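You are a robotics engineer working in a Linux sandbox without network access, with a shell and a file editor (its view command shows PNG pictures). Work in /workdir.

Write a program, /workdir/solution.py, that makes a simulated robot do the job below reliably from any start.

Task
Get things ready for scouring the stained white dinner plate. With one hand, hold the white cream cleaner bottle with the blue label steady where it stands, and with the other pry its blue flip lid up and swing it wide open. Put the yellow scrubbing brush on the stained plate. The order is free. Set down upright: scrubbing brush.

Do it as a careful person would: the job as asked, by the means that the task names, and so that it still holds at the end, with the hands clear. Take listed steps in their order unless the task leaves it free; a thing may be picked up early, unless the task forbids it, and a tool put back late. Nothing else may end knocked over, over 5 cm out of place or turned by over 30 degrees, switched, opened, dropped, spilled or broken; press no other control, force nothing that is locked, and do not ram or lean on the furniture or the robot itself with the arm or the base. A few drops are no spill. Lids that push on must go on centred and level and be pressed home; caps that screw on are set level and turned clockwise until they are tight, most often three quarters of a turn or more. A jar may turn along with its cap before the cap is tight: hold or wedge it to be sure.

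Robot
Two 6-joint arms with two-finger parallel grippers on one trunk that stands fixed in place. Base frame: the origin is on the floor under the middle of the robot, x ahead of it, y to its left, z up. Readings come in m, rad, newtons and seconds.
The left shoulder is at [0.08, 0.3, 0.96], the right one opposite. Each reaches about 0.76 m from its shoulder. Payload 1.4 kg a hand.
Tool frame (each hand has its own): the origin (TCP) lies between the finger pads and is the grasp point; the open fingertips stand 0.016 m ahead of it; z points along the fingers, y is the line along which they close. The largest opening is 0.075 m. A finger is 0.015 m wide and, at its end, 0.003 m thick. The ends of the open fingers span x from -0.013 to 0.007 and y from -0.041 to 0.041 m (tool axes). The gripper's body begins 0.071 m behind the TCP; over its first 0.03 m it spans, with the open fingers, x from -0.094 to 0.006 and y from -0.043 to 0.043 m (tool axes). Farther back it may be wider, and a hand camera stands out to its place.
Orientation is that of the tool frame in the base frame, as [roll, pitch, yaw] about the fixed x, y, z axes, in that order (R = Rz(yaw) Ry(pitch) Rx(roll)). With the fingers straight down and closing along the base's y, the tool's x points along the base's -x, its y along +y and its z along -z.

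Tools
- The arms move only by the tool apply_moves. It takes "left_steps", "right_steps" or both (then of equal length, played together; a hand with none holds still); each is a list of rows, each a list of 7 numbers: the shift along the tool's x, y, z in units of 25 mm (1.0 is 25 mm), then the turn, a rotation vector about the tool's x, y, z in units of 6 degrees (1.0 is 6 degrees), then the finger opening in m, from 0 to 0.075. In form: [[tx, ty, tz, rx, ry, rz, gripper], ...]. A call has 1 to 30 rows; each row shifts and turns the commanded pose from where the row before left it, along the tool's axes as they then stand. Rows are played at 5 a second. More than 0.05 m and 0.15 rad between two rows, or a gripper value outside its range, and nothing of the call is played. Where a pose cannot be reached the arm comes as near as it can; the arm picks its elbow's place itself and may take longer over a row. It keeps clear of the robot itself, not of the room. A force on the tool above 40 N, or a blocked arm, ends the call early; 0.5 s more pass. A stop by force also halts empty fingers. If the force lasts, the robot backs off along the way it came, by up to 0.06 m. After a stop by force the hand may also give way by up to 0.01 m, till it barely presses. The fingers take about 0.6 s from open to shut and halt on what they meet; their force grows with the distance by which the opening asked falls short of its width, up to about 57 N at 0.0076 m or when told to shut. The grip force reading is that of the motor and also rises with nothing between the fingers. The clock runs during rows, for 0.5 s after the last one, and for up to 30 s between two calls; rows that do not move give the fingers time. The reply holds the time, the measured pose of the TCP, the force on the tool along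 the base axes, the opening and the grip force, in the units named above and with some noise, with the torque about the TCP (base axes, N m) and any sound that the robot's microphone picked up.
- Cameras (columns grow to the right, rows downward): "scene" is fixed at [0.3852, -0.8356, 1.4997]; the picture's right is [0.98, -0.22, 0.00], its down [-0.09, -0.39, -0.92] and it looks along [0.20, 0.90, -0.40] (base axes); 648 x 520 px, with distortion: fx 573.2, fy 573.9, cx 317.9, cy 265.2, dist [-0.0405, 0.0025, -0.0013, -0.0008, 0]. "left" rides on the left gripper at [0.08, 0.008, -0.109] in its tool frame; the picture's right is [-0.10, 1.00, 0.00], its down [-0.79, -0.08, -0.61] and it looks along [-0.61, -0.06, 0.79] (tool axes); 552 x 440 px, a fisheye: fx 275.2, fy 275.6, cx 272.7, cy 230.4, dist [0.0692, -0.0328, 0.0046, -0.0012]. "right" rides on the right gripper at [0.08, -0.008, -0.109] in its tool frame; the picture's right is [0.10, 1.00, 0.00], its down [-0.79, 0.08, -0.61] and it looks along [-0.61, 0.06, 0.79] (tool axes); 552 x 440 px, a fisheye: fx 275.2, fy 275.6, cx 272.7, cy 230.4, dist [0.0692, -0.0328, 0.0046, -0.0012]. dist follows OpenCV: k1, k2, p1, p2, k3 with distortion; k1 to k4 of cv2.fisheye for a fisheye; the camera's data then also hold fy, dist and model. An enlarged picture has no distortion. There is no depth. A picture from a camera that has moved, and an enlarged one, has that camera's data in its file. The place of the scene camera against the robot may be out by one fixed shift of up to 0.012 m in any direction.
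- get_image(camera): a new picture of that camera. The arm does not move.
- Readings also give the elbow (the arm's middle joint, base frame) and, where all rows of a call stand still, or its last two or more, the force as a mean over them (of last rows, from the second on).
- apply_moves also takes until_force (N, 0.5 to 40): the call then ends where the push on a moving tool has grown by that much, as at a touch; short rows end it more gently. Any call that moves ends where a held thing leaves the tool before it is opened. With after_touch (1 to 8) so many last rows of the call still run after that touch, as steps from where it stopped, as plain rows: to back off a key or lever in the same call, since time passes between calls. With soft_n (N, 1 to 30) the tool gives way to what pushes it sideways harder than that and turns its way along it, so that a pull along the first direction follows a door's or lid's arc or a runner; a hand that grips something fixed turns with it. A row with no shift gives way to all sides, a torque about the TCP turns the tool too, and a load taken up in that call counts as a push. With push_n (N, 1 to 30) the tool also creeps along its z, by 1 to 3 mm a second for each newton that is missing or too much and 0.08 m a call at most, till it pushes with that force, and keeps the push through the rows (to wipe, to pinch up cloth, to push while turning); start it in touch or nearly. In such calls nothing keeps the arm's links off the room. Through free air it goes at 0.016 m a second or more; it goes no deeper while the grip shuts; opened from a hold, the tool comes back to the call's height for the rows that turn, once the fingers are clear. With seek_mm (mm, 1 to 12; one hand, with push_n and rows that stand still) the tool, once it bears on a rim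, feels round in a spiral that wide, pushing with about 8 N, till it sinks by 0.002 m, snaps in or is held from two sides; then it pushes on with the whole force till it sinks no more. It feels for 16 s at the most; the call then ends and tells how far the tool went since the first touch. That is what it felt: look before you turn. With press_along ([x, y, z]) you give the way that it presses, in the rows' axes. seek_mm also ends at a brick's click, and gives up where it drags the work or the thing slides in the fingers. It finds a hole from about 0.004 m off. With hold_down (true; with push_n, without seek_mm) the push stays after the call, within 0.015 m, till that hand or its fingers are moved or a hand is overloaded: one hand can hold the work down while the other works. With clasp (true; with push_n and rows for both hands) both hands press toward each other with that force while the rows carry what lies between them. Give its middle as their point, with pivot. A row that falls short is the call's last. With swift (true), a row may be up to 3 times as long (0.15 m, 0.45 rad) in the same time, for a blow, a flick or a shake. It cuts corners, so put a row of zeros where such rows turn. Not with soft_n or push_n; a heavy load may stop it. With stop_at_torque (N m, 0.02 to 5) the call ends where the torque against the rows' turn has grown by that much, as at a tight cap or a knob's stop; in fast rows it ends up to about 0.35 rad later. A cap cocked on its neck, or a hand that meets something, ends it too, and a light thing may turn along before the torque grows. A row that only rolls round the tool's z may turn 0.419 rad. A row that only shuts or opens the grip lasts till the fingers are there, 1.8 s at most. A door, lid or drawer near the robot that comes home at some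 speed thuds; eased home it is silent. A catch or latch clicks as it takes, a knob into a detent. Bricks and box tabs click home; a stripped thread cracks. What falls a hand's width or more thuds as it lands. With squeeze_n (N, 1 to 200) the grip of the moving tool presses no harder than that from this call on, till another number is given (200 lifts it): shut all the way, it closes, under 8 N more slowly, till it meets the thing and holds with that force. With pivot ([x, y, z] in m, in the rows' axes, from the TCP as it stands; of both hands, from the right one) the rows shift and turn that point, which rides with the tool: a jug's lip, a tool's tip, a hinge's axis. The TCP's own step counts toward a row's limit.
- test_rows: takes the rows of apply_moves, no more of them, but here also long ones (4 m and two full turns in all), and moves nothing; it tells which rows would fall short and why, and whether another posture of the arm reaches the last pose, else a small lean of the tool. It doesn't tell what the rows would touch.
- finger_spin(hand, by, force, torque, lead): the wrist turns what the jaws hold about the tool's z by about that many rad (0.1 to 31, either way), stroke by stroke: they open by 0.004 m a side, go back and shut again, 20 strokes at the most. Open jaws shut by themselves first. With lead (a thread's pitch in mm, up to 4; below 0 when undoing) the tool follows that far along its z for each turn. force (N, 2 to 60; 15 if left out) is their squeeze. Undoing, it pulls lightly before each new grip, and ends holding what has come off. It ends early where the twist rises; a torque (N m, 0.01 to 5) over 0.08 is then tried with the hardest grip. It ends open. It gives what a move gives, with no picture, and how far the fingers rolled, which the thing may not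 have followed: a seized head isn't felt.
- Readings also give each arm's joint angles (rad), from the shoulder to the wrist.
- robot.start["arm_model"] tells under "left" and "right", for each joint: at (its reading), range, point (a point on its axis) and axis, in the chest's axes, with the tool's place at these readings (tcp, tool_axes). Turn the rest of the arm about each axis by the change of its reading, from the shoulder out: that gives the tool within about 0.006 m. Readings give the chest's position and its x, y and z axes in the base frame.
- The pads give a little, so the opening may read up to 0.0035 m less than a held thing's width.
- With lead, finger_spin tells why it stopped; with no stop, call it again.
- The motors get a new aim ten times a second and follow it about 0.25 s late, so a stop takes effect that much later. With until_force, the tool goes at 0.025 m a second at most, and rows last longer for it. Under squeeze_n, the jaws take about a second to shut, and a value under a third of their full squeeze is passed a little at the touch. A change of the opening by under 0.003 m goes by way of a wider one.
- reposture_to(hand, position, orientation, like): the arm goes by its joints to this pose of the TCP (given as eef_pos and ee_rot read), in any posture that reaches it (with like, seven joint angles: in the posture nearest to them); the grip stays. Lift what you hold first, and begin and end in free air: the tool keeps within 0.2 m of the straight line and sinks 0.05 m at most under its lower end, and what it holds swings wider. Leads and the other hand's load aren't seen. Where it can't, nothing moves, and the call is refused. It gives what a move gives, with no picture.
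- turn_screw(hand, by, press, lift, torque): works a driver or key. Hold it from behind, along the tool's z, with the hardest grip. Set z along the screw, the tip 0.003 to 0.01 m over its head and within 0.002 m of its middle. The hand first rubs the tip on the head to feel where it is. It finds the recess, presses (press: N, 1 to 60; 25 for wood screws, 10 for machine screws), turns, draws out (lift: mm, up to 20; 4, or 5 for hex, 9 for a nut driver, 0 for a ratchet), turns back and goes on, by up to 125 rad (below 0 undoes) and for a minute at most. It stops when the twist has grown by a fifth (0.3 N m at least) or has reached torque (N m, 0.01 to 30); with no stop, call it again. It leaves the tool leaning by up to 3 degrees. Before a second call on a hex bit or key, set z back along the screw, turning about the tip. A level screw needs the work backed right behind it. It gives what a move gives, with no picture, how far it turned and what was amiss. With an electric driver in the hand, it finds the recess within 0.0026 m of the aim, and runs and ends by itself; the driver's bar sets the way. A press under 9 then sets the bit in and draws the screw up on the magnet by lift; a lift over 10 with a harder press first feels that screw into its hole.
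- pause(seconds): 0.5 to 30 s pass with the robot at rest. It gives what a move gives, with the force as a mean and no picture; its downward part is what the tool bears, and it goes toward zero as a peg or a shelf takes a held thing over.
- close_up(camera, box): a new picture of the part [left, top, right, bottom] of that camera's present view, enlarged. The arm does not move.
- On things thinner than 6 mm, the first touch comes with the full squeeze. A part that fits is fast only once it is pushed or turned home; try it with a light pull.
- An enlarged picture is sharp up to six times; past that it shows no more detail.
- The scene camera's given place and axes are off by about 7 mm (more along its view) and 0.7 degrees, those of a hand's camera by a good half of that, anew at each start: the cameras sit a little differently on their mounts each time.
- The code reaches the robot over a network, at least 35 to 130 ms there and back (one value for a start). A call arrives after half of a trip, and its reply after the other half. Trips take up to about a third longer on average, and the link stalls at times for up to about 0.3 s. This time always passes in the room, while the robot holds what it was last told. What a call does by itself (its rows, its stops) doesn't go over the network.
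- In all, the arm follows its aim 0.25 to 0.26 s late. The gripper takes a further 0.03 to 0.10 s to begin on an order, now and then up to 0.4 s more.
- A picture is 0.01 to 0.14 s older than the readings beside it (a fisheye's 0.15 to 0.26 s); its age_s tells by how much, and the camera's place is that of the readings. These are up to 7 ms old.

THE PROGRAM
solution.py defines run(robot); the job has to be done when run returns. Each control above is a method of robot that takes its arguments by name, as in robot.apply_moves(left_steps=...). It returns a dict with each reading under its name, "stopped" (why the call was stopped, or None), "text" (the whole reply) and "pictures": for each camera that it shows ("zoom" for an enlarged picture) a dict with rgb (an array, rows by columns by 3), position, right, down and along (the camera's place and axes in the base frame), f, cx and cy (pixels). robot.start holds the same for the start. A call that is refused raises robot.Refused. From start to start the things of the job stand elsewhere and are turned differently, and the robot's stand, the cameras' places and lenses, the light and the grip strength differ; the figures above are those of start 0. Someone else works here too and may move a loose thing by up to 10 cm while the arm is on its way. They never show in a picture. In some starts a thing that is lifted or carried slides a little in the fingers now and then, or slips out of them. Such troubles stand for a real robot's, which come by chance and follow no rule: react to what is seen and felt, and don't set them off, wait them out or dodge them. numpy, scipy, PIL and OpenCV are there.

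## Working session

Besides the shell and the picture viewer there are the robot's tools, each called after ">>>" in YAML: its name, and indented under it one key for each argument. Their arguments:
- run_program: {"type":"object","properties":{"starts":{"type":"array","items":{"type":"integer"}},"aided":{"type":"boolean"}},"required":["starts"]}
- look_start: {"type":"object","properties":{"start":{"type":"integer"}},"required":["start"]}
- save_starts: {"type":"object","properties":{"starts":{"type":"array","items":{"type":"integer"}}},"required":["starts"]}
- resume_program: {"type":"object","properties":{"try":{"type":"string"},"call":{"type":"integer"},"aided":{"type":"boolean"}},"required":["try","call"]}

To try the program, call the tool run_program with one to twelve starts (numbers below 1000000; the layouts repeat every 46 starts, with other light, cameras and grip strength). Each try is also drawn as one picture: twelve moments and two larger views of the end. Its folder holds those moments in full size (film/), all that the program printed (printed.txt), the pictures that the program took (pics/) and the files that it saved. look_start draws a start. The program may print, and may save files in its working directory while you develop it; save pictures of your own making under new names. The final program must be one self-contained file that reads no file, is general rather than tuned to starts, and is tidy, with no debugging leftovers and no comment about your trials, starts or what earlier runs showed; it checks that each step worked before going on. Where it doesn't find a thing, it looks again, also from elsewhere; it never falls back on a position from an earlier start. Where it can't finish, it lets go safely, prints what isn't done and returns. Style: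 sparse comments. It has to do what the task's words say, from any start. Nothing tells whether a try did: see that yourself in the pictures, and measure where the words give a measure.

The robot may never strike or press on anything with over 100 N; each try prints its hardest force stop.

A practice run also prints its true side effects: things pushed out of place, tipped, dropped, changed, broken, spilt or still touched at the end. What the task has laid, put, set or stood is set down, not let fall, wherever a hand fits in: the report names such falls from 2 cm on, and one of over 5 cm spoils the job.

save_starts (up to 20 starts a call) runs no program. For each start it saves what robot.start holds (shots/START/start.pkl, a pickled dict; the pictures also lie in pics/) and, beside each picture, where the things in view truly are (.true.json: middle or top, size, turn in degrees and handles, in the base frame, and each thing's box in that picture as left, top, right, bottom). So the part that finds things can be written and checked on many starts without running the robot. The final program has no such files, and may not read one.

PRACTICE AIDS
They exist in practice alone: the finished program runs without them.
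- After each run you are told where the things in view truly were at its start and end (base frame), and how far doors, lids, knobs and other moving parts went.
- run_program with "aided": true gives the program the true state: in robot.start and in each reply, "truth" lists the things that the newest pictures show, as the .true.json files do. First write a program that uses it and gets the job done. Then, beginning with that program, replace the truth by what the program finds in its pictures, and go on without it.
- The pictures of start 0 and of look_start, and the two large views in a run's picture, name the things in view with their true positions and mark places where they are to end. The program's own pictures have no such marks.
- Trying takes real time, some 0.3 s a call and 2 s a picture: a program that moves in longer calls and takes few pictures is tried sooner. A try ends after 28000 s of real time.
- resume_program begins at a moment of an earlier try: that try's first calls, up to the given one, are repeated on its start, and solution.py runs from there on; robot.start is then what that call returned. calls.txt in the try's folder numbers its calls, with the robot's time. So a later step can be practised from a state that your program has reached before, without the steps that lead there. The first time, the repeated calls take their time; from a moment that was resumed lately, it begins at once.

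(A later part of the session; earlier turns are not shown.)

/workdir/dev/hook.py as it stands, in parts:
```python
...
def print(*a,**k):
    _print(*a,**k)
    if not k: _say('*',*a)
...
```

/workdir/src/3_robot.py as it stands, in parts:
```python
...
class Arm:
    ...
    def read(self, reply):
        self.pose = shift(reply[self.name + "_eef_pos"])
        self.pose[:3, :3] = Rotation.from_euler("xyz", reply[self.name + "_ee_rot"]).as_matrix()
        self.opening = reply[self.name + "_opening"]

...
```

```bash
cd /workdir; cat runs/066_start901/dbg.txt | cut -c1-220; cat runs/066_start901/printed.txt
```

```text
  mount left [-2.1 -2.5  2. ]
  mount right [-1.9 -0.  -3.5]
fit01 c12 Plate q0.97 [799 -94 917|0.0 0.5 -1.6] true [803 -82 900|0.0 0.0 86.0] S 0.04
fit02 c14 Bottle q0.88 [627 256 1102|-0.5 0.3 301.0|-0] true [632 268 1106|0.0 0.0 -62.0|-0] S 0.04
fit03 c16 Brush q0.96 [571 -49 902|0.3 0.7 266.5|-0] true [573 -41 900|0.0 0.0 -93.0] S 0.04
plan brush 6.7 -1 h173 t15 r-24 w60 [771 -102 911|0.0 0.0 205.6|0]
fit04 c19 Brush q0.96 [571 -50 902|0.1 0.4 266.6|-0] true [573 -41 900|0.0 0.0 -93.0] S 0.11
fit05 c21 Brush q0.96 [596 -102 901|-0.1 0.6 264.2|-0] true [599 -91 900|0.0 0.0 -95.0] S 0.11
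fit06 c23 Brush q0.92 [601 -87 897|-0.3 1.0 265.2|-0] true [599 -91 900|0.0 0.0 -95.0] H 0.04
* the brush has been moved
fit07 c28 Plate q0.96 [800 -94 900|0.0 0.5 -1.4] true [803 -82 900|0.0 0.0 86.0] S 0.04
fit08 c30 Bottle q0.88 [627 255 1102|-0.4 0.2 301.0|-0] true [632 268 1106|0.0 0.0 -62.0|-0] S 0.04
fit09 c32 Brush q0.96 [596 -102 901|0.0 0.7 264.2|-0] true [599 -91 900|0.0 0.0 -95.0] S 0.04
plan brush 6.7 -1 h173 t15 r-24 w60 [771 -102 911|0.0 0.0 205.6|0]
fit10 c35 Brush q0.96 [596 -102 901|-0.1 0.6 264.3|-0] true [599 -91 900|0.0 0.0 -95.0] S 0.11
fit11 c37 Brush q0.96 [596 -102 901|-0.1 0.6 264.2|-0] true [599 -91 900|0.0 0.0 -95.0] S 0.11
fit12 c38 Brush q0.91 [601 -85 898|-0.0 1.5 264.9|-0] true [599 -91 900|0.0 0.0 -95.0] H 0.05
  settle right 3 [0.8 0.6 0.4] [-0.1 -0.1  0.5] stretch [1. 0. 1.]
fit13 c45 Brush q0.86 [602 -85 897|-0.3 1.3 265.5|-0] true [599 -91 900|0.0 0.0 -95.0] H 0.015
  settle right 1 [-1.2 -0.1  0.3] [-0.1  0.1 -0. ] stretch [ 1. -0. -0.]
fit14 c48 Brush q0.84 [602 -86 898|-0.3 1.5 265.4|-0] true [599 -91 900|0.0 0.0 -95.0] H 0.015
  settle right 1 [ 0.2  0.6 -0.7] [ 0.2 -0.   0.1] stretch [2. 0. 0.]
  c51 jaws right (0, 200) 0.026 [-0.3 -0.2  0. ] [-0.1 -0.  -0.2]
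c53 apply_moves stopped in row 1 (right hand): the held thing left the tool; the commanded pose is now the measured one []
* the right hand was stopped: stopped in row 1 (right hand): the held thing left the tool; the commanded pose is now the measured one
fit15 c58 Plate q0.96 [800 -94 900|0.0 0.5 -2.0] true [803 -82 900|0.0 0.0 86.0] S 0.04
fit16 c60 Bottle q0.87 [627 255 1102|-0.4 0.2 300.9|-0] true [632 268 1106|0.0 0.0 -62.0|-0] S 0.04
fit17 c62 Brush q0.96 [593 -110 900|-0.1 0.8 260.6|-0] true [598 -96 900|0.0 0.0 -99.0] S 0.04
plan brush 6.7 -1 h173 t15 r-24 w60 [771 -102 911|0.0 0.0 205.6|0]
fit18 c65 Brush q0.96 [593 -110 900|-0.1 0.7 260.6|-0] true [598 -96 900|0.0 0.0 -99.0] S 0.11
fit19 c67 Brush q0.96 [593 -110 900|-0.1 0.7 260.6|-0] true [598 -96 900|0.0 0.0 -99.0] S 0.11
fit20 c68 Brush q0.91 [600 -91 897|-0.3 1.1 261.2|-0] true [598 -96 900|0.0 0.0 -99.0] H 0.05
  settle right 1 [ 1.8  0.2 -0.5] [0.  0.2 0. ] stretch [-0.  1.  2.]
fit21 c71 Brush q0.86 [602 -91 896|-0.4 1.1 261.9|-0] true [598 -96 900|0.0 0.0 -99.0] H 0.015
  settle right 2 [ 1.3  1.  -0.2] [-0.  0.  0.] stretch [-0.  1.  0.]
fit22 c76 Brush q0.85 [602 -91 897|-0.3 1.4 261.9|-0] true [598 -96 900|0.0 0.0 -99.0] H 0.015
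  settle right 1 [-0.5  1.2  0.5] [-0.4  0.   0.4] stretch [1. 0. 1.]
  c79 jaws right (0, 200) 0.0255 [-1.  -2.9 -0.4] [ 0.5 -0.2 -0.6]
c87 apply_moves stopped in row 2 (right hand): the held thing left the tool; the commanded pose is now the measured one []
* the right hand was stopped: stopped in row 2 (right hand): the held thing left the tool; the commanded pose is now the measured one
fit23 c92 Plate q0.86 [800 -94 900|0.0 0.5 -1.9] true [803 -82 900|0.0 0.0 86.0] S 0.04
fit24 c94 Bottle q0.87 [627 255 1102|-0.4 0.2 301.0|-0] true [632 268 1106|0.0 0.0 -62.0|-0] S 0.04
fit25 c96 Brush q0.52 [789 -96 920|-6.5 -4.3 229.6|0] true [781 -132 882|108.0 0.0 -126.0] S 0.04
fit26 c96 Brush q0.54 [757 -179 913|8.5 4.8 69.6|106] true [781 -132 882|108.0 0.0 -126.0] S 0.04
fit27 c96 Brush q0.72 [774 -151 910|-3.1 6.8 234.0|-106] true [781 -132 882|108.0 0.0 -126.0] S 0.04
fit28 c96 Brush q0.49 [771 -141 890|-4.6 -0.9 56.8|80] true [781 -132 882|108.0 0.0 -126.0] S 0.04
fit29 c96 Brush q0.52 [757 -171 880|-4.9 6.4 233.5|-80] true [781 -132 882|108.0 0.0 -126.0] S 0.04
fit30 c96 Brush q0.56 [782 -136 900|4.1 4.1 229.7|25] true [781 -132 882|108.0 0.0 -126.0] S 0.04
fit31 c96 Brush q0.37 [763 -122 892|0.9 1.1 217.3|-25] true [781 -132 882|108.0 0.0 -126.0] S 0.04
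fit32 c97 Brush q0.60 [794 -139 893|-3.5 -9.3 53.4|-0] true [781 -132 882|108.0 0.0 -126.0] S 0.04
fit33 c97 Brush q0.68 [775 -168 897|-7.8 17.6 53.4|106] true [781 -132 882|108.0 0.0 -126.0] S 0.04
fit34 c97 Brush q0.72 [774 -151 909|-3.1 6.8 234.0|-106] true [781 -132 882|108.0 0.0 -126.0] S 0.04
fit35 c97 Brush q0.56 [784 -187 877|0.9 3.5 234.6|80] true [781 -132 882|108.0 0.0 -126.0] S 0.04
fit36 c97 Brush q0.52 [759 -164 882|-4.2 6.2 234.1|-80] true [781 -132 882|108.0 0.0 -126.0] S 0.04
fit37 c97 Brush q0.59 [794 -127 906|-1.8 -1.0 235.4|25] true [781 -132 882|108.0 0.0 -126.0] S 0.04
fit38 c97 Brush q0.60 [797 -96 909|5.7 6.2 51.3|-25] true [781 -132 882|108.0 0.0 -126.0] S 0.04
fit39 c98 Brush q0.58 [795 -138 894|-3.7 -9.2 53.3|-0] true [781 -132 882|108.0 0.0 -126.0] S 0.04
fit40 c98 Brush q0.60 [778 -187 878|-5.6 3.1 60.4|106] true [781 -132 882|108.0 0.0 -126.0] S 0.04
fit41 c98 Brush q0.71 [774 -151 910|-3.1 6.9 234.0|-106] true [781 -132 882|108.0 0.0 -126.0] S 0.04
fit42 c98 Brush q0.55 [783 -181 881|6.8 1.6 238.9|80] true [781 -132 882|108.0 0.0 -126.0] S 0.04
fit43 c98 Brush q0.52 [760 -175 875|-5.3 2.8 235.4|-80] true [781 -132 882|108.0 0.0 -126.0] S 0.04
fit44 c98 Brush q0.60 [792 -136 901|-1.5 -0.7 235.5|25] true [781 -132 882|108.0 0.0 -126.0] S 0.04
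fit45 c98 Brush q0.59 [794 -104 906|5.4 6.8 50.9|-25] true [781 -132 882|108.0 0.0 -126.0] S 0.04
fit46 c100 Brush q0.59 [821 -192 891|3.4 1.0 289.6|0] true [781 -132 882|108.0 0.0 -126.0] H 0.04
fit47 c100 Brush q0.74 [749 -117 936|5.6 16.7 245.1|105] true [781 -132 882|108.0 0.0 -126.0] H 0.04
fit48 c100 Brush q0.76 [777 -127 930|0.4 3.0 251.0|-106] true [781 -132 882|108.0 0.0 -126.0] H 0.04
fit49 c100 Brush q0.76 [771 -130 925|-2.9 1.5 245.9|80] true [781 -132 882|108.0 0.0 -126.0] H 0.04
fit50 c100 Brush q0.74 [761 -124 928|2.1 12.1 245.4|-80] true [781 -132 882|108.0 0.0 -126.0] H 0.04
fit51 c100 Brush q0.64 [829 -166 897|3.9 -4.7 270.3|25] true [781 -132 882|108.0 0.0 -126.0] H 0.04
fit52 c100 Brush q0.54 [811 -141 897|1.2 4.8 87.5|-25] true [781 -132 882|108.0 0.0 -126.0] H 0.04
fit53 c101 Brush q0.59 [821 -195 891|4.9 1.5 294.1|0] true [781 -132 882|108.0 0.0 -126.0] H 0.04
fit54 c101 Brush q0.65 [804 -154 920|5.6 -0.9 272.5|106] true [781 -132 882|108.0 0.0 -126.0] H 0.04
fit55 c101 Brush q0.73 [780 -129 930|-1.6 1.2 246.4|-106] true [781 -132 882|108.0 0.0 -126.0] H 0.04
fit56 c101 Brush q0.74 [771 -130 925|-4.4 1.3 242.3|80] true [781 -132 882|108.0 0.0 -126.0] H 0.04
fit57 c101 Brush q0.72 [762 -122 927|-2.7 10.0 227.0|-80] true [781 -132 882|108.0 0.0 -126.0] H 0.04
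fit58 c101 Brush q0.66 [878 -218 875|-3.5 0.1 249.3|25] true [781 -132 882|108.0 0.0 -126.0] H 0.04
fit59 c101 Brush q0.56 [882 -202 874|-2.6 1.4 59.3|-25] true [781 -132 882|108.0 0.0 -126.0] H 0.04
fit60 c102 Brush q0.54 [830 -165 889|0.8 3.2 70.2|0] true [781 -132 882|108.0 0.0 -126.0] H 0.04
fit61 c102 Brush q0.81 [750 -115 936|5.8 17.0 234.3|105] true [781 -132 882|108.0 0.0 -126.0] H 0.04
fit62 c102 Brush q0.83 [777 -126 931|0.6 2.7 251.9|-106] true [781 -132 882|108.0 0.0 -126.0] H 0.04
fit63 c102 Brush q0.82 [771 -130 925|-3.5 0.5 245.6|80] true [781 -132 882|108.0 0.0 -126.0] H 0.04
fit64 c102 Brush q0.81 [757 -122 929|0.3 10.8 237.9|-80] true [781 -132 882|108.0 0.0 -126.0] H 0.04
fit65 c102 Brush q0.64 [831 -171 894|3.5 -1.5 269.1|25] true [781 -132 882|108.0 0.0 -126.0] H 0.04
fit66 c102 Brush q0.57 [862 -189 880|-3.9 5.6 47.5|-25] true [781 -132 882|108.0 0.0 -126.0] H 0.04
plan right inf
* the brush or the plate is out of reach
fit67 c104 Plate q0.86 [800 -94 900|0.0 0.5 -1.9] true [803 -82 900|0.0 0.0 86.0] S 0.04
fit68 c106 Bottle q0.86 [627 256 1102|-0.4 0.2 300.8|-0] true [632 268 1106|0.0 0.0 -62.0|-0] S 0.04
fit69 c108 Brush q0.58 [797 -127 898|-3.2 -9.0 53.9|-0] true [781 -132 882|108.0 0.0 -126.0] S 0.04
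fit70 c108 Brush q0.65 [786 -122 915|-2.6 14.0 59.4|106] true [781 -132 882|108.0 0.0 -126.0] S 0.04
fit71 c108 Brush q0.72 [774 -150 910|-3.1 6.9 234.1|-106] true [781 -132 882|108.0 0.0 -126.0] S 0.04
fit72 c108 Brush q0.52 [789 -163 885|2.9 4.0 235.7|80] true [781 -132 882|108.0 0.0 -126.0] S 0.04
fit73 c108 Brush q0.52 [762 -159 881|0.5 5.2 237.7|-80] true [781 -132 882|108.0 0.0 -126.0] S 0.04
fit74 c108 Brush q0.61 [802 -88 922|-0.3 -1.3 236.1|25] true [781 -132 882|108.0 0.0 -126.0] S 0.04
fit75 c108 Brush q0.59 [794 -107 905|5.3 7.0 50.6|-25] true [781 -132 882|108.0 0.0 -126.0] S 0.04
fit76 c109 Brush q0.59 [785 -153 892|-8.5 -5.8 46.8|-0] true [781 -132 882|108.0 0.0 -126.0] S 0.04
fit77 c109 Brush q0.58 [789 -126 908|4.1 11.9 68.3|106] true [781 -132 882|108.0 0.0 -126.0] S 0.04
fit78 c109 Brush q0.71 [774 -152 909|-3.2 6.9 233.8|-106] true [781 -132 882|108.0 0.0 -126.0] S 0.04
fit79 c109 Brush q0.54 [785 -184 877|2.2 4.0 235.1|80] true [781 -132 882|108.0 0.0 -126.0] S 0.04
fit80 c109 Brush q0.53 [799 -157 892|-1.4 -0.8 57.3|-80] true [781 -132 882|108.0 0.0 -126.0] S 0.04
fit81 c109 Brush q0.60 [798 -107 915|-2.0 -1.3 235.5|25] true [781 -132 882|108.0 0.0 -126.0] S 0.04
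fit82 c109 Brush q0.59 [805 -154 870|4.6 -2.3 70.8|-25] true [781 -132 882|108.0 0.0 -126.0] S 0.04
fit83 c110 Brush q0.56 [794 -142 892|-4.4 -9.1 52.7|-0] true [781 -132 882|108.0 0.0 -126.0] S 0.04
fit84 c110 Brush q0.59 [777 -196 874|-5.9 3.5 60.2|106] true [781 -132 882|108.0 0.0 -126.0] S 0.04
fit85 c110 Brush q0.71 [774 -151 910|-3.1 6.9 233.9|-106] true [781 -132 882|108.0 0.0 -126.0] S 0.04
fit86 c110 Brush q0.53 [783 -193 874|0.5 3.1 234.5|80] true [781 -132 882|108.0 0.0 -126.0] S 0.04
fit87 c110 Brush q0.52 [799 -153 892|-0.2 0.6 57.9|-80] true [781 -132 882|108.0 0.0 -126.0] S 0.04
fit88 c110 Brush q0.56 [791 -138 901|-2.4 -0.4 234.9|25] true [781 -132 882|108.0 0.0 -126.0] S 0.04
fit89 c110 Brush q0.59 [795 -104 906|5.1 6.4 51.2|-25] true [781 -132 882|108.0 0.0 -126.0] S 0.04
fit90 c112 Brush q0.57 [819 -191 892|3.8 1.2 290.7|0] true [781 -132 882|108.0 0.0 -126.0] H 0.04
fit91 c112 Brush q0.75 [748 -116 936|6.0 17.6 246.0|105] true [781 -132 882|108.0 0.0 -126.0] H 0.04
fit92 c112 Brush q0.76 [777 -127 930|0.3 2.9 250.3|-106] true [781 -132 882|108.0 0.0 -126.0] H 0.04
fit93 c112 Brush q0.75 [770 -129 925|-2.6 2.6 245.5|80] true [781 -132 882|108.0 0.0 -126.0] H 0.04
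fit94 c112 Brush q0.75 [758 -121 929|3.0 12.0 252.0|-80] true [781 -132 882|108.0 0.0 -126.0] H 0.04
fit95 c112 Brush q0.60 [808 -155 904|-4.4 0.2 246.3|25] true [781 -132 882|108.0 0.0 -126.0] H 0.04
fit96 c112 Brush q0.54 [811 -135 901|4.4 4.9 81.3|-25] true [781 -132 882|108.0 0.0 -126.0] H 0.04
fit97 c113 Brush q0.58 [819 -193 892|5.0 1.8 294.2|0] true [781 -132 882|108.0 0.0 -126.0] H 0.04
fit98 c113 Brush q0.64 [786 -143 924|-2.0 10.1 207.9|105] true [781 -132 882|108.0 0.0 -126.0] H 0.04
fit99 c113 Brush q0.74 [781 -132 930|-3.4 2.5 239.6|-106] true [781 -132 882|108.0 0.0 -126.0] H 0.04
fit100 c113 Brush q0.75 [767 -127 927|-2.2 -3.0 252.5|80] true [781 -132 882|108.0 0.0 -126.0] H 0.04
fit101 c113 Brush q0.74 [762 -122 927|-1.1 10.3 231.9|-80] true [781 -132 882|108.0 0.0 -126.0] H 0.04
fit102 c113 Brush q0.62 [854 -196 884|-2.5 1.3 250.3|25] true [781 -132 882|108.0 0.0 -126.0] H 0.04
fit103 c113 Brush q0.57 [868 -189 882|-2.7 -1.2 65.6|-25] true [781 -132 882|108.0 0.0 -126.0] H 0.04
fit104 c114 Brush q0.54 [826 -162 890|1.4 4.2 257.3|-0] true [781 -132 882|108.0 0.0 -126.0] H 0.04
fit105 c114 Brush q0.82 [758 -115 933|5.2 15.5 221.5|105] true [781 -132 882|108.0 0.0 -126.0] H 0.04
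fit106 c114 Brush q0.84 [776 -125 931|0.7 2.8 251.9|-106] true [781 -132 882|108.0 0.0 -126.0] H 0.04
fit107 c114 Brush q0.85 [769 -129 926|-2.8 2.1 245.7|80] true [781 -132 882|108.0 0.0 -126.0] H 0.04
fit108 c114 Brush q0.82 [757 -122 929|0.4 10.8 238.6|-80] true [781 -132 882|108.0 0.0 -126.0] H 0.04
fit109 c114 Brush q0.65 [854 -190 885|2.4 -0.2 265.6|25] true [781 -132 882|108.0 0.0 -126.0] H 0.04
fit110 c114 Brush q0.57 [811 -140 904|4.1 -1.5 80.8|-25] true [781 -132 882|108.0 0.0 -126.0] H 0.04
plan right inf
* the brush or the plate is out of reach
fit111 c116 Plate q0.86 [800 -94 900|0.0 0.5 -2.0] true [803 -82 900|0.0 0.0 86.0] S 0.04
fit112 c118 Bottle q0.87 [627 255 1102|-0.4 0.2 300.9|-0] true [632 268 1106|0.0 0.0 -62.0|-0] S 0.04
fit113 c120 Brush q0.60 [798 -124 900|-3.3 -9.3 53.9|-0] true [781 -132 882|108.0 0.0 -126.0] S 0.04
fit114 c120 Brush q0.65 [786 -128 910|-1.0 12.9 61.4|106] true [781 -132 882|108.0 0.0 -126.0] S 0.04
fit115 c120 Brush q0.71 [774 -150 910|-3.1 6.9 234.0|-106] true [781 -132 882|108.0 0.0 -126.0] S 0.04
fit116 c120 Brush q0.52 [790 -151 890|4.7 5.3 235.9|80] true [781 -132 882|108.0 0.0 -126.0] S 0.04
fit117 c120 Brush q0.53 [760 -167 879|-0.3 5.9 236.9|-80] true [781 -132 882|108.0 0.0 -126.0] S 0.04
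fit118 c120 Brush q0.63 [805 -78 926|0.2 -1.7 236.6|25] true [781 -132 882|108.0 0.0 -126.0] S 0.04
fit119 c120 Brush q0.59 [806 -150 871|4.9 -2.1 71.0|-25] true [781 -132 882|108.0 0.0 -126.0] S 0.04
fit120 c121 Brush q0.59 [786 -151 894|-9.0 -6.6 47.4|-0] true [781 -132 882|108.0 0.0 -126.0] S 0.04
fit121 c121 Brush q0.57 [784 -156 893|-5.8 3.1 60.3|105] true [781 -132 882|108.0 0.0 -126.0] S 0.04
fit122 c121 Brush q0.71 [774 -152 909|-3.2 6.9 233.9|-106] true [781 -132 882|108.0 0.0 -126.0] S 0.04
fit123 c121 Brush q0.55 [785 -185 877|1.6 3.5 235.1|80] true [781 -132 882|108.0 0.0 -126.0] S 0.04
fit124 c121 Brush q0.53 [756 -183 872|-0.8 6.4 236.0|-80] true [781 -132 882|108.0 0.0 -126.0] S 0.04
fit125 c121 Brush q0.61 [798 -107 914|-2.0 -1.1 235.3|25] true [781 -132 882|108.0 0.0 -126.0] S 0.04
fit126 c121 Brush q0.59 [805 -154 870|4.5 -2.3 70.7|-25] true [781 -132 882|108.0 0.0 -126.0] S 0.04
fit127 c122 Brush q0.57 [795 -137 894|-4.0 -9.0 52.9|-0] true [781 -132 882|108.0 0.0 -126.0] S 0.04
fit128 c122 Brush q0.59 [780 -182 880|-5.6 2.8 60.6|106] true [781 -132 882|108.0 0.0 -126.0] S 0.04
fit129 c122 Brush q0.72 [774 -152 909|-3.2 6.8 234.0|-106] true [781 -132 882|108.0 0.0 -126.0] S 0.04
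fit130 c122 Brush q0.53 [783 -182 881|6.6 1.3 238.8|80] true [781 -132 882|108.0 0.0 -126.0] S 0.04
fit131 c122 Brush q0.52 [800 -151 893|-0.0 0.4 58.1|-80] true [781 -132 882|108.0 0.0 -126.0] S 0.04
fit132 c122 Brush q0.60 [792 -138 900|-1.4 -0.8 235.5|25] true [781 -132 882|108.0 0.0 -126.0] S 0.04
fit133 c122 Brush q0.58 [795 -101 907|5.4 6.4 50.9|-25] true [781 -132 882|108.0 0.0 -126.0] S 0.04
fit134 c124 Brush q0.56 [814 -187 893|3.9 1.5 291.4|0] true [781 -132 882|108.0 0.0 -126.0] H 0.04
fit135 c124 Brush q0.75 [748 -116 936|6.0 17.7 246.1|105] true [781 -132 882|108.0 0.0 -126.0] H 0.04
fit136 c124 Brush q0.75 [778 -128 930|0.3 3.7 249.3|-106] true [781 -132 882|108.0 0.0 -126.0] H 0.04
fit137 c124 Brush q0.75 [768 -128 926|-1.7 4.1 246.2|80] true [781 -132 882|108.0 0.0 -126.0] H 0.04
< truncated lines 160-546 >
...le q0.78 [594 232 1115|0.0 -1.5 301.9|-0] true [594 234 1106|1.0 0.0 -59.0|-0] H 0.015
  settle left 2 [-0.1  0.4 -0.6] [ 0.2  0.  -0.1] stretch [ 1. -0.  2.]
fit485 c331 Bottle q0.83 [595 232 1114|0.4 -1.2 303.2|-0] true [594 233 1106|1.0 0.0 -59.0|-0] H 0.015
  settle left 1 [-1.3 -0.8 -0.9] [ 0.2 -0.2  0.1] stretch [2. 0. 0.]
fit486 c334 Cap q0.86 [591 232 1111|-0.1 -1.3 302.8|-0] true [594 233 1106|1.0 0.0 -59.0|-0] H 
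  settle left 2 [ 0.3 -0.4  0.6] [0.  0.1 0.2] stretch [-0.  1.  5.]
fit487 c339 Cap q0.82 [592 233 1112|-0.2 -1.8 302.6|-0] true [594 233 1106|1.0 0.0 -59.0|-0] H 
  settle left 1 [ 0.5 -0.4 -0.8] [-0.1  0.2  0. ] stretch [1. 1. 5.]
fit488 c342 Cap q0.85 [592 233 1112|-0.1 -1.9 302.2|-0] true [594 233 1106|1.0 0.0 -59.0|-0] H 
  c343 jaws left (0, 200) 0.0389 [-0.2  0.7  0.2] [-0.1 -0.   0. ]
fit489 c346 Cap q0.90 [592 235 1112|-0.8 -2.2 302.0|35] true [594 234 1106|1.0 0.0 -59.0|36] H 
  settle left 1 [ 0.1 -0.   1. ] [ 0.1 -0.1  0. ] stretch [-0.  1.  6.]
fit490 c349 Cap q0.81 [591 234 1113|-0.9 -2.8 301.6|34] true [594 234 1106|1.0 0.0 -59.0|36] H 
  c350 jaws left (0, 10) 0.04 [ 0.1 -0.4  0. ] [ 0.1 -0.  -0. ]
fit491 c353 Cap q0.86 [592 234 1112|-1.0 -2.1 301.8|56] true [593 234 1106|1.0 0.0 -59.0|59] H 
  settle left 3 [1.6 1.1 0.3] [-0.2  0.5 -0. ] stretch [ 1. -1. -1.]
fit492 c360 Cap q0.83 [591 233 1113|-1.5 -1.9 298.5|57] true [594 234 1106|0.0 0.0 -59.0|59] H 
  settle left 2 [ 1.8 -0.7  0.1] [0.2 0.2 0.2] stretch [1. 1. 6.]
fit493 c365 Cap q0.84 [591 234 1113|-1.5 -1.9 298.0|57] true [594 234 1106|0.0 0.0 -60.0|59] H 
  c366 jaws left (0, 10) 0.0393 [-0.5  1.   0.1] [-0.2 -0.1  0. ]
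fit494 c369 Cap q0.95 [592 235 1111|-1.1 -1.2 299.4|85] true [593 234 1106|0.0 0.0 -60.0|85] H 
  settle left 1 [-0.   1.1  1.3] [-0.1  0.  -0. ] stretch [-0.  0.  7.]
fit495 c372 Cap q0.87 [590 233 1112|-0.2 -1.9 300.0|85] true [593 234 1106|0.0 0.0 -60.0|85] H 
  settle left 1 [-1.6 -0.3  0.3] [ 0.2 -0.3 -0.2] stretch [-1.  1.  5.]
fit496 c375 Cap q0.86 [590 234 1112|-0.0 -1.9 300.2|86] true [593 234 1106|0.0 0.0 -60.0|85] H 
  c376 jaws left (0, 10) 0.0377 [-0.3  0.6  0.2] [-0.  -0.1 -0.1]
fit497 c379 Cap q0.91 [591 234 1112|-0.6 -1.2 299.1|103] true [593 234 1106|1.0 0.0 -59.0|102] H 
  settle left 3 [-1.   1.3 -0.5] [ 0.   0.  -0.2] stretch [ 1. -1.  1.]
fit498 c386 Cap q0.77 [590 234 1112|0.8 -0.9 299.6|105] true [593 234 1106|0.0 0.0 -60.0|102] H 
  c387 jaws left (0, 10) 0.0375 [ 0.  -1.1 -0. ] [-0. -0. -0.]
fit499 c390 Cap q0.89 [591 234 1111|-0.1 -2.3 298.6|129] true [593 233 1106|1.0 0.0 -59.0|123] H 
  settle left 2 [ 1.   0.4 -0.1] [-0.1  0.   0. ] stretch [-0.  0.  6.]
fit500 c395 Cap q0.84 [589 233 1111|1.5 -2.2 299.0|126] true [593 234 1106|0.0 0.0 -60.0|123] H 
  settle left 1 [-1.   0.5  0.4] [-0.2 -0.   0.1] stretch [-1. -0.  5.]
fit501 c398 Cap q0.87 [589 233 1111|1.4 -1.8 299.2|125] true [593 234 1106|0.0 0.0 -60.0|123] H 
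  c399 jaws left (0, 10) 0.0377 [-0.4  0.1  0.1] [-0.2 -0.1 -0. ]
fit502 c402 Cap q0.91 [589 234 1111|1.1 -2.9 298.9|148] true [593 234 1106|0.0 0.0 -60.0|143] H 
fit503 c411 Plate q0.86 [800 -94 900|0.1 0.5 -2.0] true [803 -82 900|0.0 0.0 86.0] S 0.04
fit504 c413 Bottle q0.83 [592 225 1105|-0.3 0.5 301.4|148] true [594 234 1106|0.0 0.0 -60.0|144] S 0.04
fit505 c414 Cap q0.96 [601 238 1110|-0.6 -0.0 300.5|145] true [594 234 1106|0.0 0.0 -60.0|144] S 
fit506 c416 Brush q0.59 [797 -126 898|-3.0 -9.3 53.9|-0] true [781 -132 882|108.0 0.0 -126.0] S 0.04
fit507 c416 Brush q0.66 [785 -129 911|-3.0 14.4 58.6|106] true [781 -132 882|108.0 0.0 -126.0] S 0.04
fit508 c416 Brush q0.72 [774 -151 909|-3.1 6.8 234.0|-106] true [781 -132 882|108.0 0.0 -126.0] S 0.04
fit509 c416 Brush q0.55 [785 -182 878|1.7 3.7 234.9|80] true [781 -132 882|108.0 0.0 -126.0] S 0.04
fit510 c416 Brush q0.53 [757 -169 881|-4.5 6.9 233.4|-80] true [781 -132 882|108.0 0.0 -126.0] S 0.04
fit511 c416 Brush q0.61 [801 -92 920|-0.6 -1.0 235.7|25] true [781 -132 882|108.0 0.0 -126.0] S 0.04
fit512 c416 Brush q0.58 [794 -105 905|5.2 6.6 50.8|-25] true [781 -132 882|108.0 0.0 -126.0] S 0.04
fit513 c417 Brush q0.58 [798 -126 899|-3.6 -9.1 53.8|-0] true [781 -132 882|108.0 0.0 -126.0] S 0.04
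fit514 c417 Brush q0.57 [787 -148 895|-5.2 0.8 61.4|105] true [781 -132 882|108.0 0.0 -126.0] S 0.04
fit515 c417 Brush q0.72 [774 -152 909|-3.2 6.8 233.9|-106] true [781 -132 882|108.0 0.0 -126.0] S 0.04
fit516 c417 Brush q0.55 [785 -185 876|2.1 3.8 235.0|80] true [781 -132 882|108.0 0.0 -126.0] S 0.04
fit517 c417 Brush q0.51 [759 -166 881|-4.3 5.6 234.5|-80] true [781 -132 882|108.0 0.0 -126.0] S 0.04
fit518 c417 Brush q0.60 [801 -97 918|-1.6 -1.6 235.7|25] true [781 -132 882|108.0 0.0 -126.0] S 0.04
fit519 c417 Brush q0.60 [805 -153 870|4.6 -2.2 70.7|-25] true [781 -132 882|108.0 0.0 -126.0] S 0.04
fit520 c418 Brush q0.57 [799 -138 889|0.6 -10.5 57.6|-0] true [781 -132 882|108.0 0.0 -126.0] S 0.04
fit521 c418 Brush q0.59 [778 -189 877|-5.9 4.0 60.0|106] true [781 -132 882|108.0 0.0 -126.0] S 0.04
fit522 c418 Brush q0.71 [774 -151 909|-3.1 6.8 233.9|-106] true [781 -132 882|108.0 0.0 -126.0] S 0.04
fit523 c418 Brush q0.54 [790 -183 872|4.8 1.3 237.9|80] true [781 -132 882|108.0 0.0 -126.0] S 0.04
fit524 c418 Brush q0.52 [800 -151 893|-0.0 0.4 58.2|-80] true [781 -132 882|108.0 0.0 -126.0] S 0.04
fit525 c418 Brush q0.59 [791 -139 899|-1.6 -0.3 235.2|25] true [781 -132 882|108.0 0.0 -126.0] S 0.04
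fit526 c418 Brush q0.58 [796 -102 907|5.3 6.4 51.2|-25] true [781 -132 882|108.0 0.0 -126.0] S 0.04
fit527 c420 Brush q0.53 [892 -186 864|4.8 8.3 268.0|-0] true [781 -132 882|108.0 0.0 -126.0] H 0.04
fit528 c420 Brush q0.73 [748 -114 937|6.1 17.9 245.9|105] true [781 -132 882|108.0 0.0 -126.0] H 0.04
fit529 c420 Brush q0.74 [779 -134 928|-2.4 9.1 224.8|-106] true [781 -132 882|108.0 0.0 -126.0] H 0.04
fit530 c420 Brush q0.73 [769 -127 926|-2.2 4.0 244.6|80] true [781 -132 882|108.0 0.0 -126.0] H 0.04
fit531 c420 Brush q0.74 [761 -122 928|2.0 12.2 245.2|-80] true [781 -132 882|108.0 0.0 -126.0] H 0.04
fit532 c420 Brush q0.56 [947 -218 850|4.5 2.3 270.7|25] true [781 -132 882|108.0 0.0 -126.0] H 0.04
fit533 c420 Brush q0.47 [876 -197 876|-6.0 4.1 45.4|-25] true [781 -132 882|108.0 0.0 -126.0] H 0.04
fit534 c421 Brush q0.51 [897 -189 864|1.5 3.1 268.9|-0] true [781 -132 882|108.0 0.0 -126.0] H 0.04
fit535 c421 Brush q0.74 [748 -115 937|5.9 17.7 246.2|105] true [781 -132 882|108.0 0.0 -126.0] H 0.04
fit536 c421 Brush q0.73 [782 -131 930|-2.5 0.1 245.8|-105] true [781 -132 882|108.0 0.0 -126.0] H 0.04
fit537 c421 Brush q0.73 [769 -128 926|-2.6 3.2 244.7|80] true [781 -132 882|108.0 0.0 -126.0] H 0.04
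fit538 c421 Brush q0.74 [762 -123 928|2.1 12.1 245.6|-80] true [781 -132 882|108.0 0.0 -126.0] H 0.04
fit539 c421 Brush q0.60 [939 -206 856|5.7 -1.8 275.0|25] true [781 -132 882|108.0 0.0 -126.0] H 0.04
fit540 c421 Brush q0.49 [939 -212 855|-1.4 -0.5 99.1|-25] true [781 -132 882|108.0 0.0 -126.0] H 0.04
fit541 c422 Brush q0.48 [844 -217 880|-1.1 2.5 250.9|-0] true [781 -132 882|108.0 0.0 -126.0] H 0.04
fit542 c422 Brush q0.68 [821 -173 914|0.2 1.9 237.4|105] true [781 -132 882|108.0 0.0 -126.0] H 0.04
fit543 c422 Brush q0.70 [780 -129 931|-2.6 1.1 244.1|-105] true [781 -132 882|108.0 0.0 -126.0] H 0.04
fit544 c422 Brush q0.71 [765 -125 928|-1.5 -1.3 252.9|80] true [781 -132 882|108.0 0.0 -126.0] H 0.04
fit545 c422 Brush q0.71 [760 -118 928|-1.4 9.1 235.0|-80] true [781 -132 882|108.0 0.0 -126.0] H 0.04
fit546 c422 Brush q0.52 [857 -224 881|-4.3 -0.2 247.5|25] true [781 -132 882|108.0 0.0 -126.0] H 0.04
fit547 c422 Brush q0.48 [809 -188 886|4.8 6.8 265.0|-25] true [781 -132 882|108.0 0.0 -126.0] H 0.04
fit548 c424 Brush q0.40 [845 -125 844|0.9 8.9 15.6|0] true [781 -132 882|108.0 0.0 -126.0] H 0.04
fit549 c424 Brush q0.42 [830 -106 866|-5.4 3.3 230.2|106] true [781 -132 882|108.0 0.0 -126.0] H 0.04
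fit550 c424 Brush q0.49 [778 -119 885|-2.7 8.3 236.3|-106] true [781 -132 882|108.0 0.0 -126.0] H 0.04
fit551 c424 Brush q0.39 [803 -100 866|-1.3 8.6 38.1|80] true [781 -132 882|108.0 0.0 -126.0] H 0.04
fit552 c424 Brush q0.41 [767 -118 878|1.5 5.1 218.0|-80] true [781 -132 882|108.0 0.0 -126.0] H 0.04
fit553 c424 Brush q0.52 [831 -137 843|-1.2 11.5 193.3|25] true [781 -132 882|108.0 0.0 -126.0] H 0.04
fit554 c424 Brush q0.34 [776 -146 851|3.3 0.8 9.9|-25] true [781 -132 882|108.0 0.0 -126.0] H 0.04
fit555 c425 Brush q0.34 [795 -135 848|2.4 1.0 38.0|0] true [781 -132 882|108.0 0.0 -126.0] H 0.04
fit556 c425 Brush q0.41 [833 -105 865|-5.5 2.6 230.9|106] true [781 -132 882|108.0 0.0 -126.0] H 0.04
fit557 c425 Brush q0.49 [778 -119 885|-2.7 8.6 236.1|-106] true [781 -132 882|108.0 0.0 -126.0] H 0.04
fit558 c425 Brush q0.38 [808 -141 862|-2.2 -0.4 212.4|80] true [781 -132 882|108.0 0.0 -126.0] H 0.04
fit559 c425 Brush q0.40 [769 -120 875|-1.7 1.8 218.0|-80] true [781 -132 882|108.0 0.0 -126.0] H 0.04
fit560 c425 Brush q0.37 [805 -125 860|1.1 10.0 -2.3|25] true [781 -132 882|108.0 0.0 -126.0] H 0.04
fit561 c425 Brush q0.34 [778 -145 850|3.2 0.5 8.6|-25] true [781 -132 882|108.0 0.0 -126.0] H 0.04
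fit562 c428 Bottle q0.86 [592 224 1104|-0.4 0.7 301.7|145] true [594 234 1106|0.0 0.0 -60.0|144] S 0.11
fit563 c430 Bottle q0.86 [592 224 1104|-0.4 0.7 301.8|145] true [594 234 1106|0.0 0.0 -60.0|144] S 0.11
fit564 c431 Bottle q0.79 [590 230 1111|1.2 -0.5 299.7|145] true [594 234 1106|0.0 0.0 -60.0|144] H 0.05
  settle left 3 [-1.2  0.5  0.3] [-0.2 -0.2  0.3] stretch [-1.  1.  4.]
fit565 c438 Bottle q0.81 [590 231 1111|1.3 -0.6 300.0|145] true [594 234 1106|0.0 0.0 -60.0|144] H 0.015
  settle left 2 [-1.1  1.  -0.7] [-0.3  0.   0. ] stretch [1. 1. 1.]
fit566 c443 Bottle q0.78 [591 232 1111|1.1 -0.6 300.4|145] true [594 234 1106|0.0 0.0 -60.0|144] H 0.015
  settle left 1 [ 0.6 -0.1  0.4] [ 0. -0. -0.] stretch [1. 1. 2.]
fit567 c446 Bottle q0.55 [590 234 1112|0.6 -0.8 300.0|145] true [594 234 1106|0.0 0.0 -60.0|144] H 0.01
  settle left 1 [ 0.9 -0.2  0.4] [ 0.3  0.1 -0.1] stretch [1. 1. 3.]
  c449 jaws left (0, 40) 0.0453 [-0.8  0.8  0.1] [-0.1  0.1  0.1]
  hold left spare 102.8 seen-known [-2.  9.  7.] open 0.0453 [0.1 0.6 0.5] [0.2 0.2 0. ]
  slide [-1.5 -3.1  2.5] [ 1.4 -0.5 -1.2]
fit568 c459 Plate q0.86 [800 -94 900|0.0 0.5 -1.9] true [803 -82 900|0.0 0.0 86.0] S 0.04
fit569 c461 Bottle q0.84 [623 248 1103|-0.4 0.6 300.1|145] true [625 258 1106|0.0 0.0 -62.0|144] S 0.04
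fit570 c462 Cap q0.94 [630 259 1108|-0.8 -0.0 298.7|145] true [625 258 1106|0.0 0.0 -62.0|144] S 
fit571 c464 Brush q0.56 [790 -159 888|-8.5 -6.2 54.5|-0] true [781 -132 882|108.0 0.0 -126.0] S 0.04
fit572 c464 Brush q0.66 [781 -140 909|-7.3 16.8 54.0|106] true [781 -132 882|108.0 0.0 -126.0] S 0.04
fit573 c464 Brush q0.72 [774 -150 910|-3.1 6.9 233.9|-105] true [781 -132 882|108.0 0.0 -126.0] S 0.04
fit574 c464 Brush q0.51 [780 -185 882|-1.2 6.5 232.1|80] true [781 -132 882|108.0 0.0 -126.0] S 0.04
fit575 c464 Brush q0.53 [757 -162 885|-3.8 9.2 232.5|-80] true [781 -132 882|108.0 0.0 -126.0] S 0.04
fit576 c464 Brush q0.59 [797 -109 912|-2.9 1.2 233.5|25] true [781 -132 882|108.0 0.0 -126.0] S 0.04
fit577 c464 Brush q0.59 [804 -150 873|3.8 -0.5 69.8|-25] true [781 -132 882|108.0 0.0 -126.0] S 0.04
fit578 c465 Brush q0.58 [787 -148 895|-8.4 -6.3 47.4|-0] true [781 -132 882|108.0 0.0 -126.0] S 0.04
fit579 c465 Brush q0.55 [785 -161 889|-5.3 0.1 61.6|105] true [781 -132 882|108.0 0.0 -126.0] S 0.04
fit580 c465 Brush q0.72 [774 -151 909|-3.1 6.8 233.9|-106] true [781 -132 882|108.0 0.0 -126.0] S 0.04
fit581 c465 Brush q0.53 [786 -179 879|2.2 3.7 235.3|80] true [781 -132 882|108.0 0.0 -126.0] S 0.04
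fit582 c465 Brush q0.51 [759 -167 880|-4.8 5.2 234.4|-80] true [781 -132 882|108.0 0.0 -126.0] S 0.04
fit583 c465 Brush q0.61 [798 -105 915|-1.9 -1.2 235.3|25] true [781 -132 882|108.0 0.0 -126.0] S 0.04
fit584 c465 Brush q0.60 [805 -153 870|4.6 -2.2 70.7|-25] true [781 -132 882|108.0 0.0 -126.0] S 0.04
fit585 c466 Brush q0.58 [796 -133 896|-3.7 -9.3 53.4|-0] true [781 -132 882|108.0 0.0 -126.0] S 0.04
fit586 c466 Brush q0.56 [782 -170 885|-5.4 2.7 60.9|106] true [781 -132 882|108.0 0.0 -126.0] S 0.04
fit587 c466 Brush q0.71 [774 -151 909|-3.2 6.8 234.0|-106] true [781 -132 882|108.0 0.0 -126.0] S 0.04
fit588 c466 Brush q0.53 [783 -182 881|6.5 1.1 238.9|80] true [781 -132 882|108.0 0.0 -126.0] S 0.04
fit589 c466 Brush q0.52 [800 -151 893|-0.2 0.3 58.0|-80] true [781 -132 882|108.0 0.0 -126.0] S 0.04
fit590 c466 Brush q0.58 [792 -138 901|-2.2 -0.5 235.0|25] true [781 -132 882|108.0 0.0 -126.0] S 0.04
fit591 c466 Brush q0.58 [796 -101 907|5.4 6.3 51.2|-25] true [781 -132 882|108.0 0.0 -126.0] S 0.04
fit592 c468 Brush q0.66 [793 -198 897|0.6 13.6 126.6|0] true [781 -132 882|108.0 0.0 -126.0] H 0.04
fit593 c468 Brush q0.78 [747 -116 937|6.3 18.1 246.4|105] true [781 -132 882|108.0 0.0 -126.0] H 0.04
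fit594 c468 Brush q0.77 [777 -132 929|0.7 6.9 245.4|-105] true [781 -132 882|108.0 0.0 -126.0] H 0.04
fit595 c468 Brush q0.77 [763 -124 927|5.3 17.7 222.9|80] true [781 -132 882|108.0 0.0 -126.0] H 0.04
fit596 c468 Brush q0.77 [760 -125 928|2.4 12.6 245.3|-80] true [781 -132 882|108.0 0.0 -126.0] H 0.04
fit597 c468 Brush q0.59 [811 -159 901|-3.1 3.5 244.3|25] true [781 -132 882|108.0 0.0 -126.0] H 0.04
fit598 c468 Brush q0.53 [790 -150 895|-2.6 7.3 231.8|-25] true [781 -132 882|108.0 0.0 -126.0] H 0.04
fit599 c469 Brush q0.61 [815 -207 891|1.3 10.4 294.9|-0] true [781 -132 882|108.0 0.0 -126.0] H 0.04
fit600 c469 Brush q0.66 [786 -147 924|-2.7 9.7 206.4|105] true [781 -132 882|108.0 0.0 -126.0] H 0.04
fit601 c469 Brush q0.77 [782 -134 930|-3.3 -1.0 244.8|-105] true [781 -132 882|108.0 0.0 -126.0] H 0.04
fit602 c469 Brush q0.77 [770 -131 925|-5.2 2.0 238.7|80] true [781 -132 882|108.0 0.0 -126.0] H 0.04
fit603 c469 Brush q0.76 [761 -123 927|-0.7 10.5 232.9|-80] true [781 -132 882|108.0 0.0 -126.0] H 0.04
fit604 c469 Brush q0.65 [855 -201 884|-3.8 -0.6 249.5|25] true [781 -132 882|108.0 0.0 -126.0] H 0.04
fit605 c469 Brush q0.56 [859 -185 885|-5.4 -5.0 87.6|-25] true [781 -132 882|108.0 0.0 -126.0] H 0.04
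fit606 c470 Brush q0.54 [805 -156 897|-1.1 5.3 246.4|-0] true [781 -132 882|108.0 0.0 -126.0] H 0.04
fit607 c470 Brush q0.84 [750 -115 935|5.8 16.9 231.5|105] true [781 -132 882|108.0 0.0 -126.0] H 0.04
fit608 c470 Brush q0.85 [782 -134 930|-3.2 -0.8 245.0|-105] true [781 -132 882|108.0 0.0 -126.0] H 0.04
* Not done: the brush does not stand on the plate.
the brush has been moved
the right hand was stopped: stopped in row 1 (right hand): the held thing left the tool; the commanded pose is now the measured one
the right hand was stopped: stopped in row 2 (right hand): the held thing left the tool; the commanded pose is now the measured one
the brush or the plate is out of reach
the brush or the plate is out of reach
the brush or the plate is out of reach
the brush or the plate is out of reach
the brush or the plate is out of reach
the brush or the plate is out of reach
the bottle is too far for the right hand
Not done: the brush does not stand on the plate.
```

```bash
cd /workdir; cat > dev/t70.py <<'E'
import re,glob,numpy as np
rows=[];leans=[]
for f in sorted(glob.glob('runs/0[4-6]*_start*/dbg.txt')):
    L=open(f).read().split('\n');prev=None;caps=[];z=None
    for l in L:
        m=re.match(r'plan hold [\d.]+ (-?\d) h(-?\d+) t(-?\d+) r-?\d+ z(-?\d+)',l)
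        if m: z=int(m[4]);t=int(m[3])
        m=re.match(r'fit\d+ c\d+ (\w+) q([\d.]+) \[(\S+) (\S+) (\S+)\|(\S+) (\S+) (\S+?)\|(\S+)\] true (\[.*\]|-) (\w) ?(\S*)',l)
        if not m: continue
        x=np.array([float(m[k]) for k in range(3,9)])
        if m[1]=='Bottle' and m[11]=='H':
            if m[12]=='0.01' and prev is not None: rows.append((f[5:-8],z,float(m[2]),*(x-prev)[:3]))
            prev=x
        if m[1]=='Cap' and m[11]=='H': caps.append(np.hypot(*x[3:5]))
    if caps: leans.append((f[5:-8],z,max(caps),caps[-1]))
for sh in (0,1):
    r=np.array([x[2:] for x in rows if x[1] is not None and (x[1]>-60)==sh]);d=np.linalg.norm(r[:,1:],axis=1)
    print('shoulder' if sh else 'body',len(r),'q',np.percentile(r[:,0],[0,10,50,90]),'jump',np.percentile(d,[50,75,90,97,100]).round(1))
    l=np.array([x[2:] for x in leans if x[1] is not None and (x[1]>-60)==sh]);print(' lean max',np.percentile(l[:,0],[50,90,97,100]).round(1),'last',np.percentile(l[:,1],[50,90,97,100]).round(1))
print([x for x in rows if np.linalg.norm(x[3:])>4])
print([(a,z,round(b,1),round(c,1)) for a,z,b,c in leans if b>5.5])
E
python dev/t70.py
```

```text
body 85 q [0.45  0.56  0.63  0.716] jump [1.7 2.4 3.  4.  4.7]
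 lean max [ 5.   8.2 12.1 12.4] last [2.9 6.3 7.3 7.9]
shoulder 74 q [0.37  0.433 0.51  0.61 ] jump [ 2.2  3.   5.8 11.  13.3]
 lean max [ 4.8  7.4 10.4 12.9] last [ 2.8  5.2  5.8 12.3]
[('040_start99', -34, 0.47, np.float64(1.0), np.float64(-4.0), np.float64(1.0)), ('043_start145', -107, 0.59, np.float64(-1.0), np.float64(4.0), np.float64(-1.0)), ('043_start178', -34, 0.48, np.float64(1.0), np.float64(1.0), np.float64(6.0)), ('045_start201', -107, 0.58, np.float64(1.0), np.float64(4.0), np.float64(-2.0)), ('045_start207', -89, 0.71, np.float64(2.0), np.float64(3.0), np.float64(3.0)), ('055_start237', -34, 0.4, np.float64(1.0), np.float64(-3.0), np.float64(-4.0)), ('055_start237', -34, 0.52, np.float64(-2.0), np.float64(3.0), np.float64(-2.0)), ('060_start579', -34, 0.37, np.float64(5.0), np.float64(-3.0), np.float64(-1.0)), ('065_start835', -34, 0.51, np.float64(0.0), np.float64(0.0), np.float64(6.0)), ('065_start855', -34, 0.48, np.float64(2.0), np.float64(3.0), np.float64(11.0)), ('065_start901', -34, 0.49, np.float64(4.0), np.float64(2.0), np.float64(12.0)), ('065_start927', -34, 0.47, np.float64(1.0), np.float64(-1.0), np.float64(6.0)), ('065_start973', -34, 0.55, np.float64(2.0), np.float64(0.0), np.float64(5.0)), ('066_start1039', -34, 0.48, np.float64(1.0), np.float64(2.0), np.float64(8.0)), ('066_start1085', -34, 0.41, np.float64(12.0), np.float64(-3.0), np.float64(5.0))]
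[('040_start125', -34, np.float64(5.8), np.float64(5.8)), ('040_start137', -107, np.float64(7.2), np.float64(5.9)), ('040_start99', -34, np.float64(9.7), np.float64(4.4)), ('043_start171', -107, np.float64(6.0), np.float64(2.3)), ('043_start173', -89, np.float64(12.1), np.float64(4.8)), ('043_start176', -34, np.float64(6.5), np.float64(4.8)), ('043_start183', -89, np.float64(6.8), np.float64(5.3)), ('044_start188', -89, np.float64(6.3), np.float64(6.3)), ('044_start189', -89, np.float64(8.0), np.float64(6.4)), ('044_start190', -107, np.float64(6.5), np.float64(4.7)), ('044_start192', -107, np.float64(5.6), np.float64(2.5)), ('044_start193', -89, np.float64(8.0), np.float64(7.6)), ('044_start196', -89, np.float64(5.7), np.float64(4.2)), ('045_start188', -89, np.float64(11.9), np.float64(6.4)), ('045_start197', -110, np.float64(6.8), np.float64(4.0)), ('045_start200', -89, np.float64(6.3), np.float64(5.9)), ('045_start204', -89, np.float64(7.4), np.float64(7.4)), ('048_start188', -89, np.float64(7.3), np.float64(1.2)), ('051_start188', -89, np.float64(12.1), np.float64(0.9)), ('054_start212', -107, np.float64(5.5), np.float64(4.8)), ('054_start213', -107, np.float64(8.2), np.float64(6.4)), ('054_start214', -89, np.float64(7.9), np.float64(7.9)), ('054_start220', -89, np.float64(5.7), np.float64(3.1)), ('055_start226', -107, np.float64(6.3), np.float64(5.0)), ('055_start228', -107, np.float64(5.8), np.float64(5.8)), ('055_start229', -89, np.float64(6.8), np.float64(4.3)), ('055_start234', -107, np.float64(9.9), np.float64(7.3)), ('055_start235', -89, np.float64(9.0), np.float64(6.3)), ('056_start173', -89, np.float64(8.9), np.float64(5.4)), ('056_start229', -89, np.float64(6.2), np.float64(5.0)), ('059_start465', -89, np.float64(8.1), np.float64(6.2)), ('059_start481', -107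, np.float64(5.8), np.float64(4.0)), ('060_start465', -89, np.float64(7.9), np.float64(7.2)), ('060_start577', -89, np.float64(6.5), np.float64(2.6)), ('060_start597', -107, np.float64(6.2), np.float64(3.6)), ('065_start835', -34, np.float64(10.5), np.float64(2.6)), ('065_start881', -34, np.float64(5.7), np.float64(4.1)), ('065_start927', -34, np.float64(6.3), np.float64(2.4)), ('065_start993', -34, np.float64(7.6), np.float64(0.5)), ('066_start1039', -34, np.float64(5.7), np.float64(0.9)), ('066_start1047', -89, np.float64(12.4), np.float64(4.5)), ('066_start1050', -32, np.float64(6.0), np.float64(5.5)), ('066_start1085', -34, np.float64(12.9), np.float64(12.3)), ('066_start1096', -32, np.float64(7.1), np.float64(3.0))]
```

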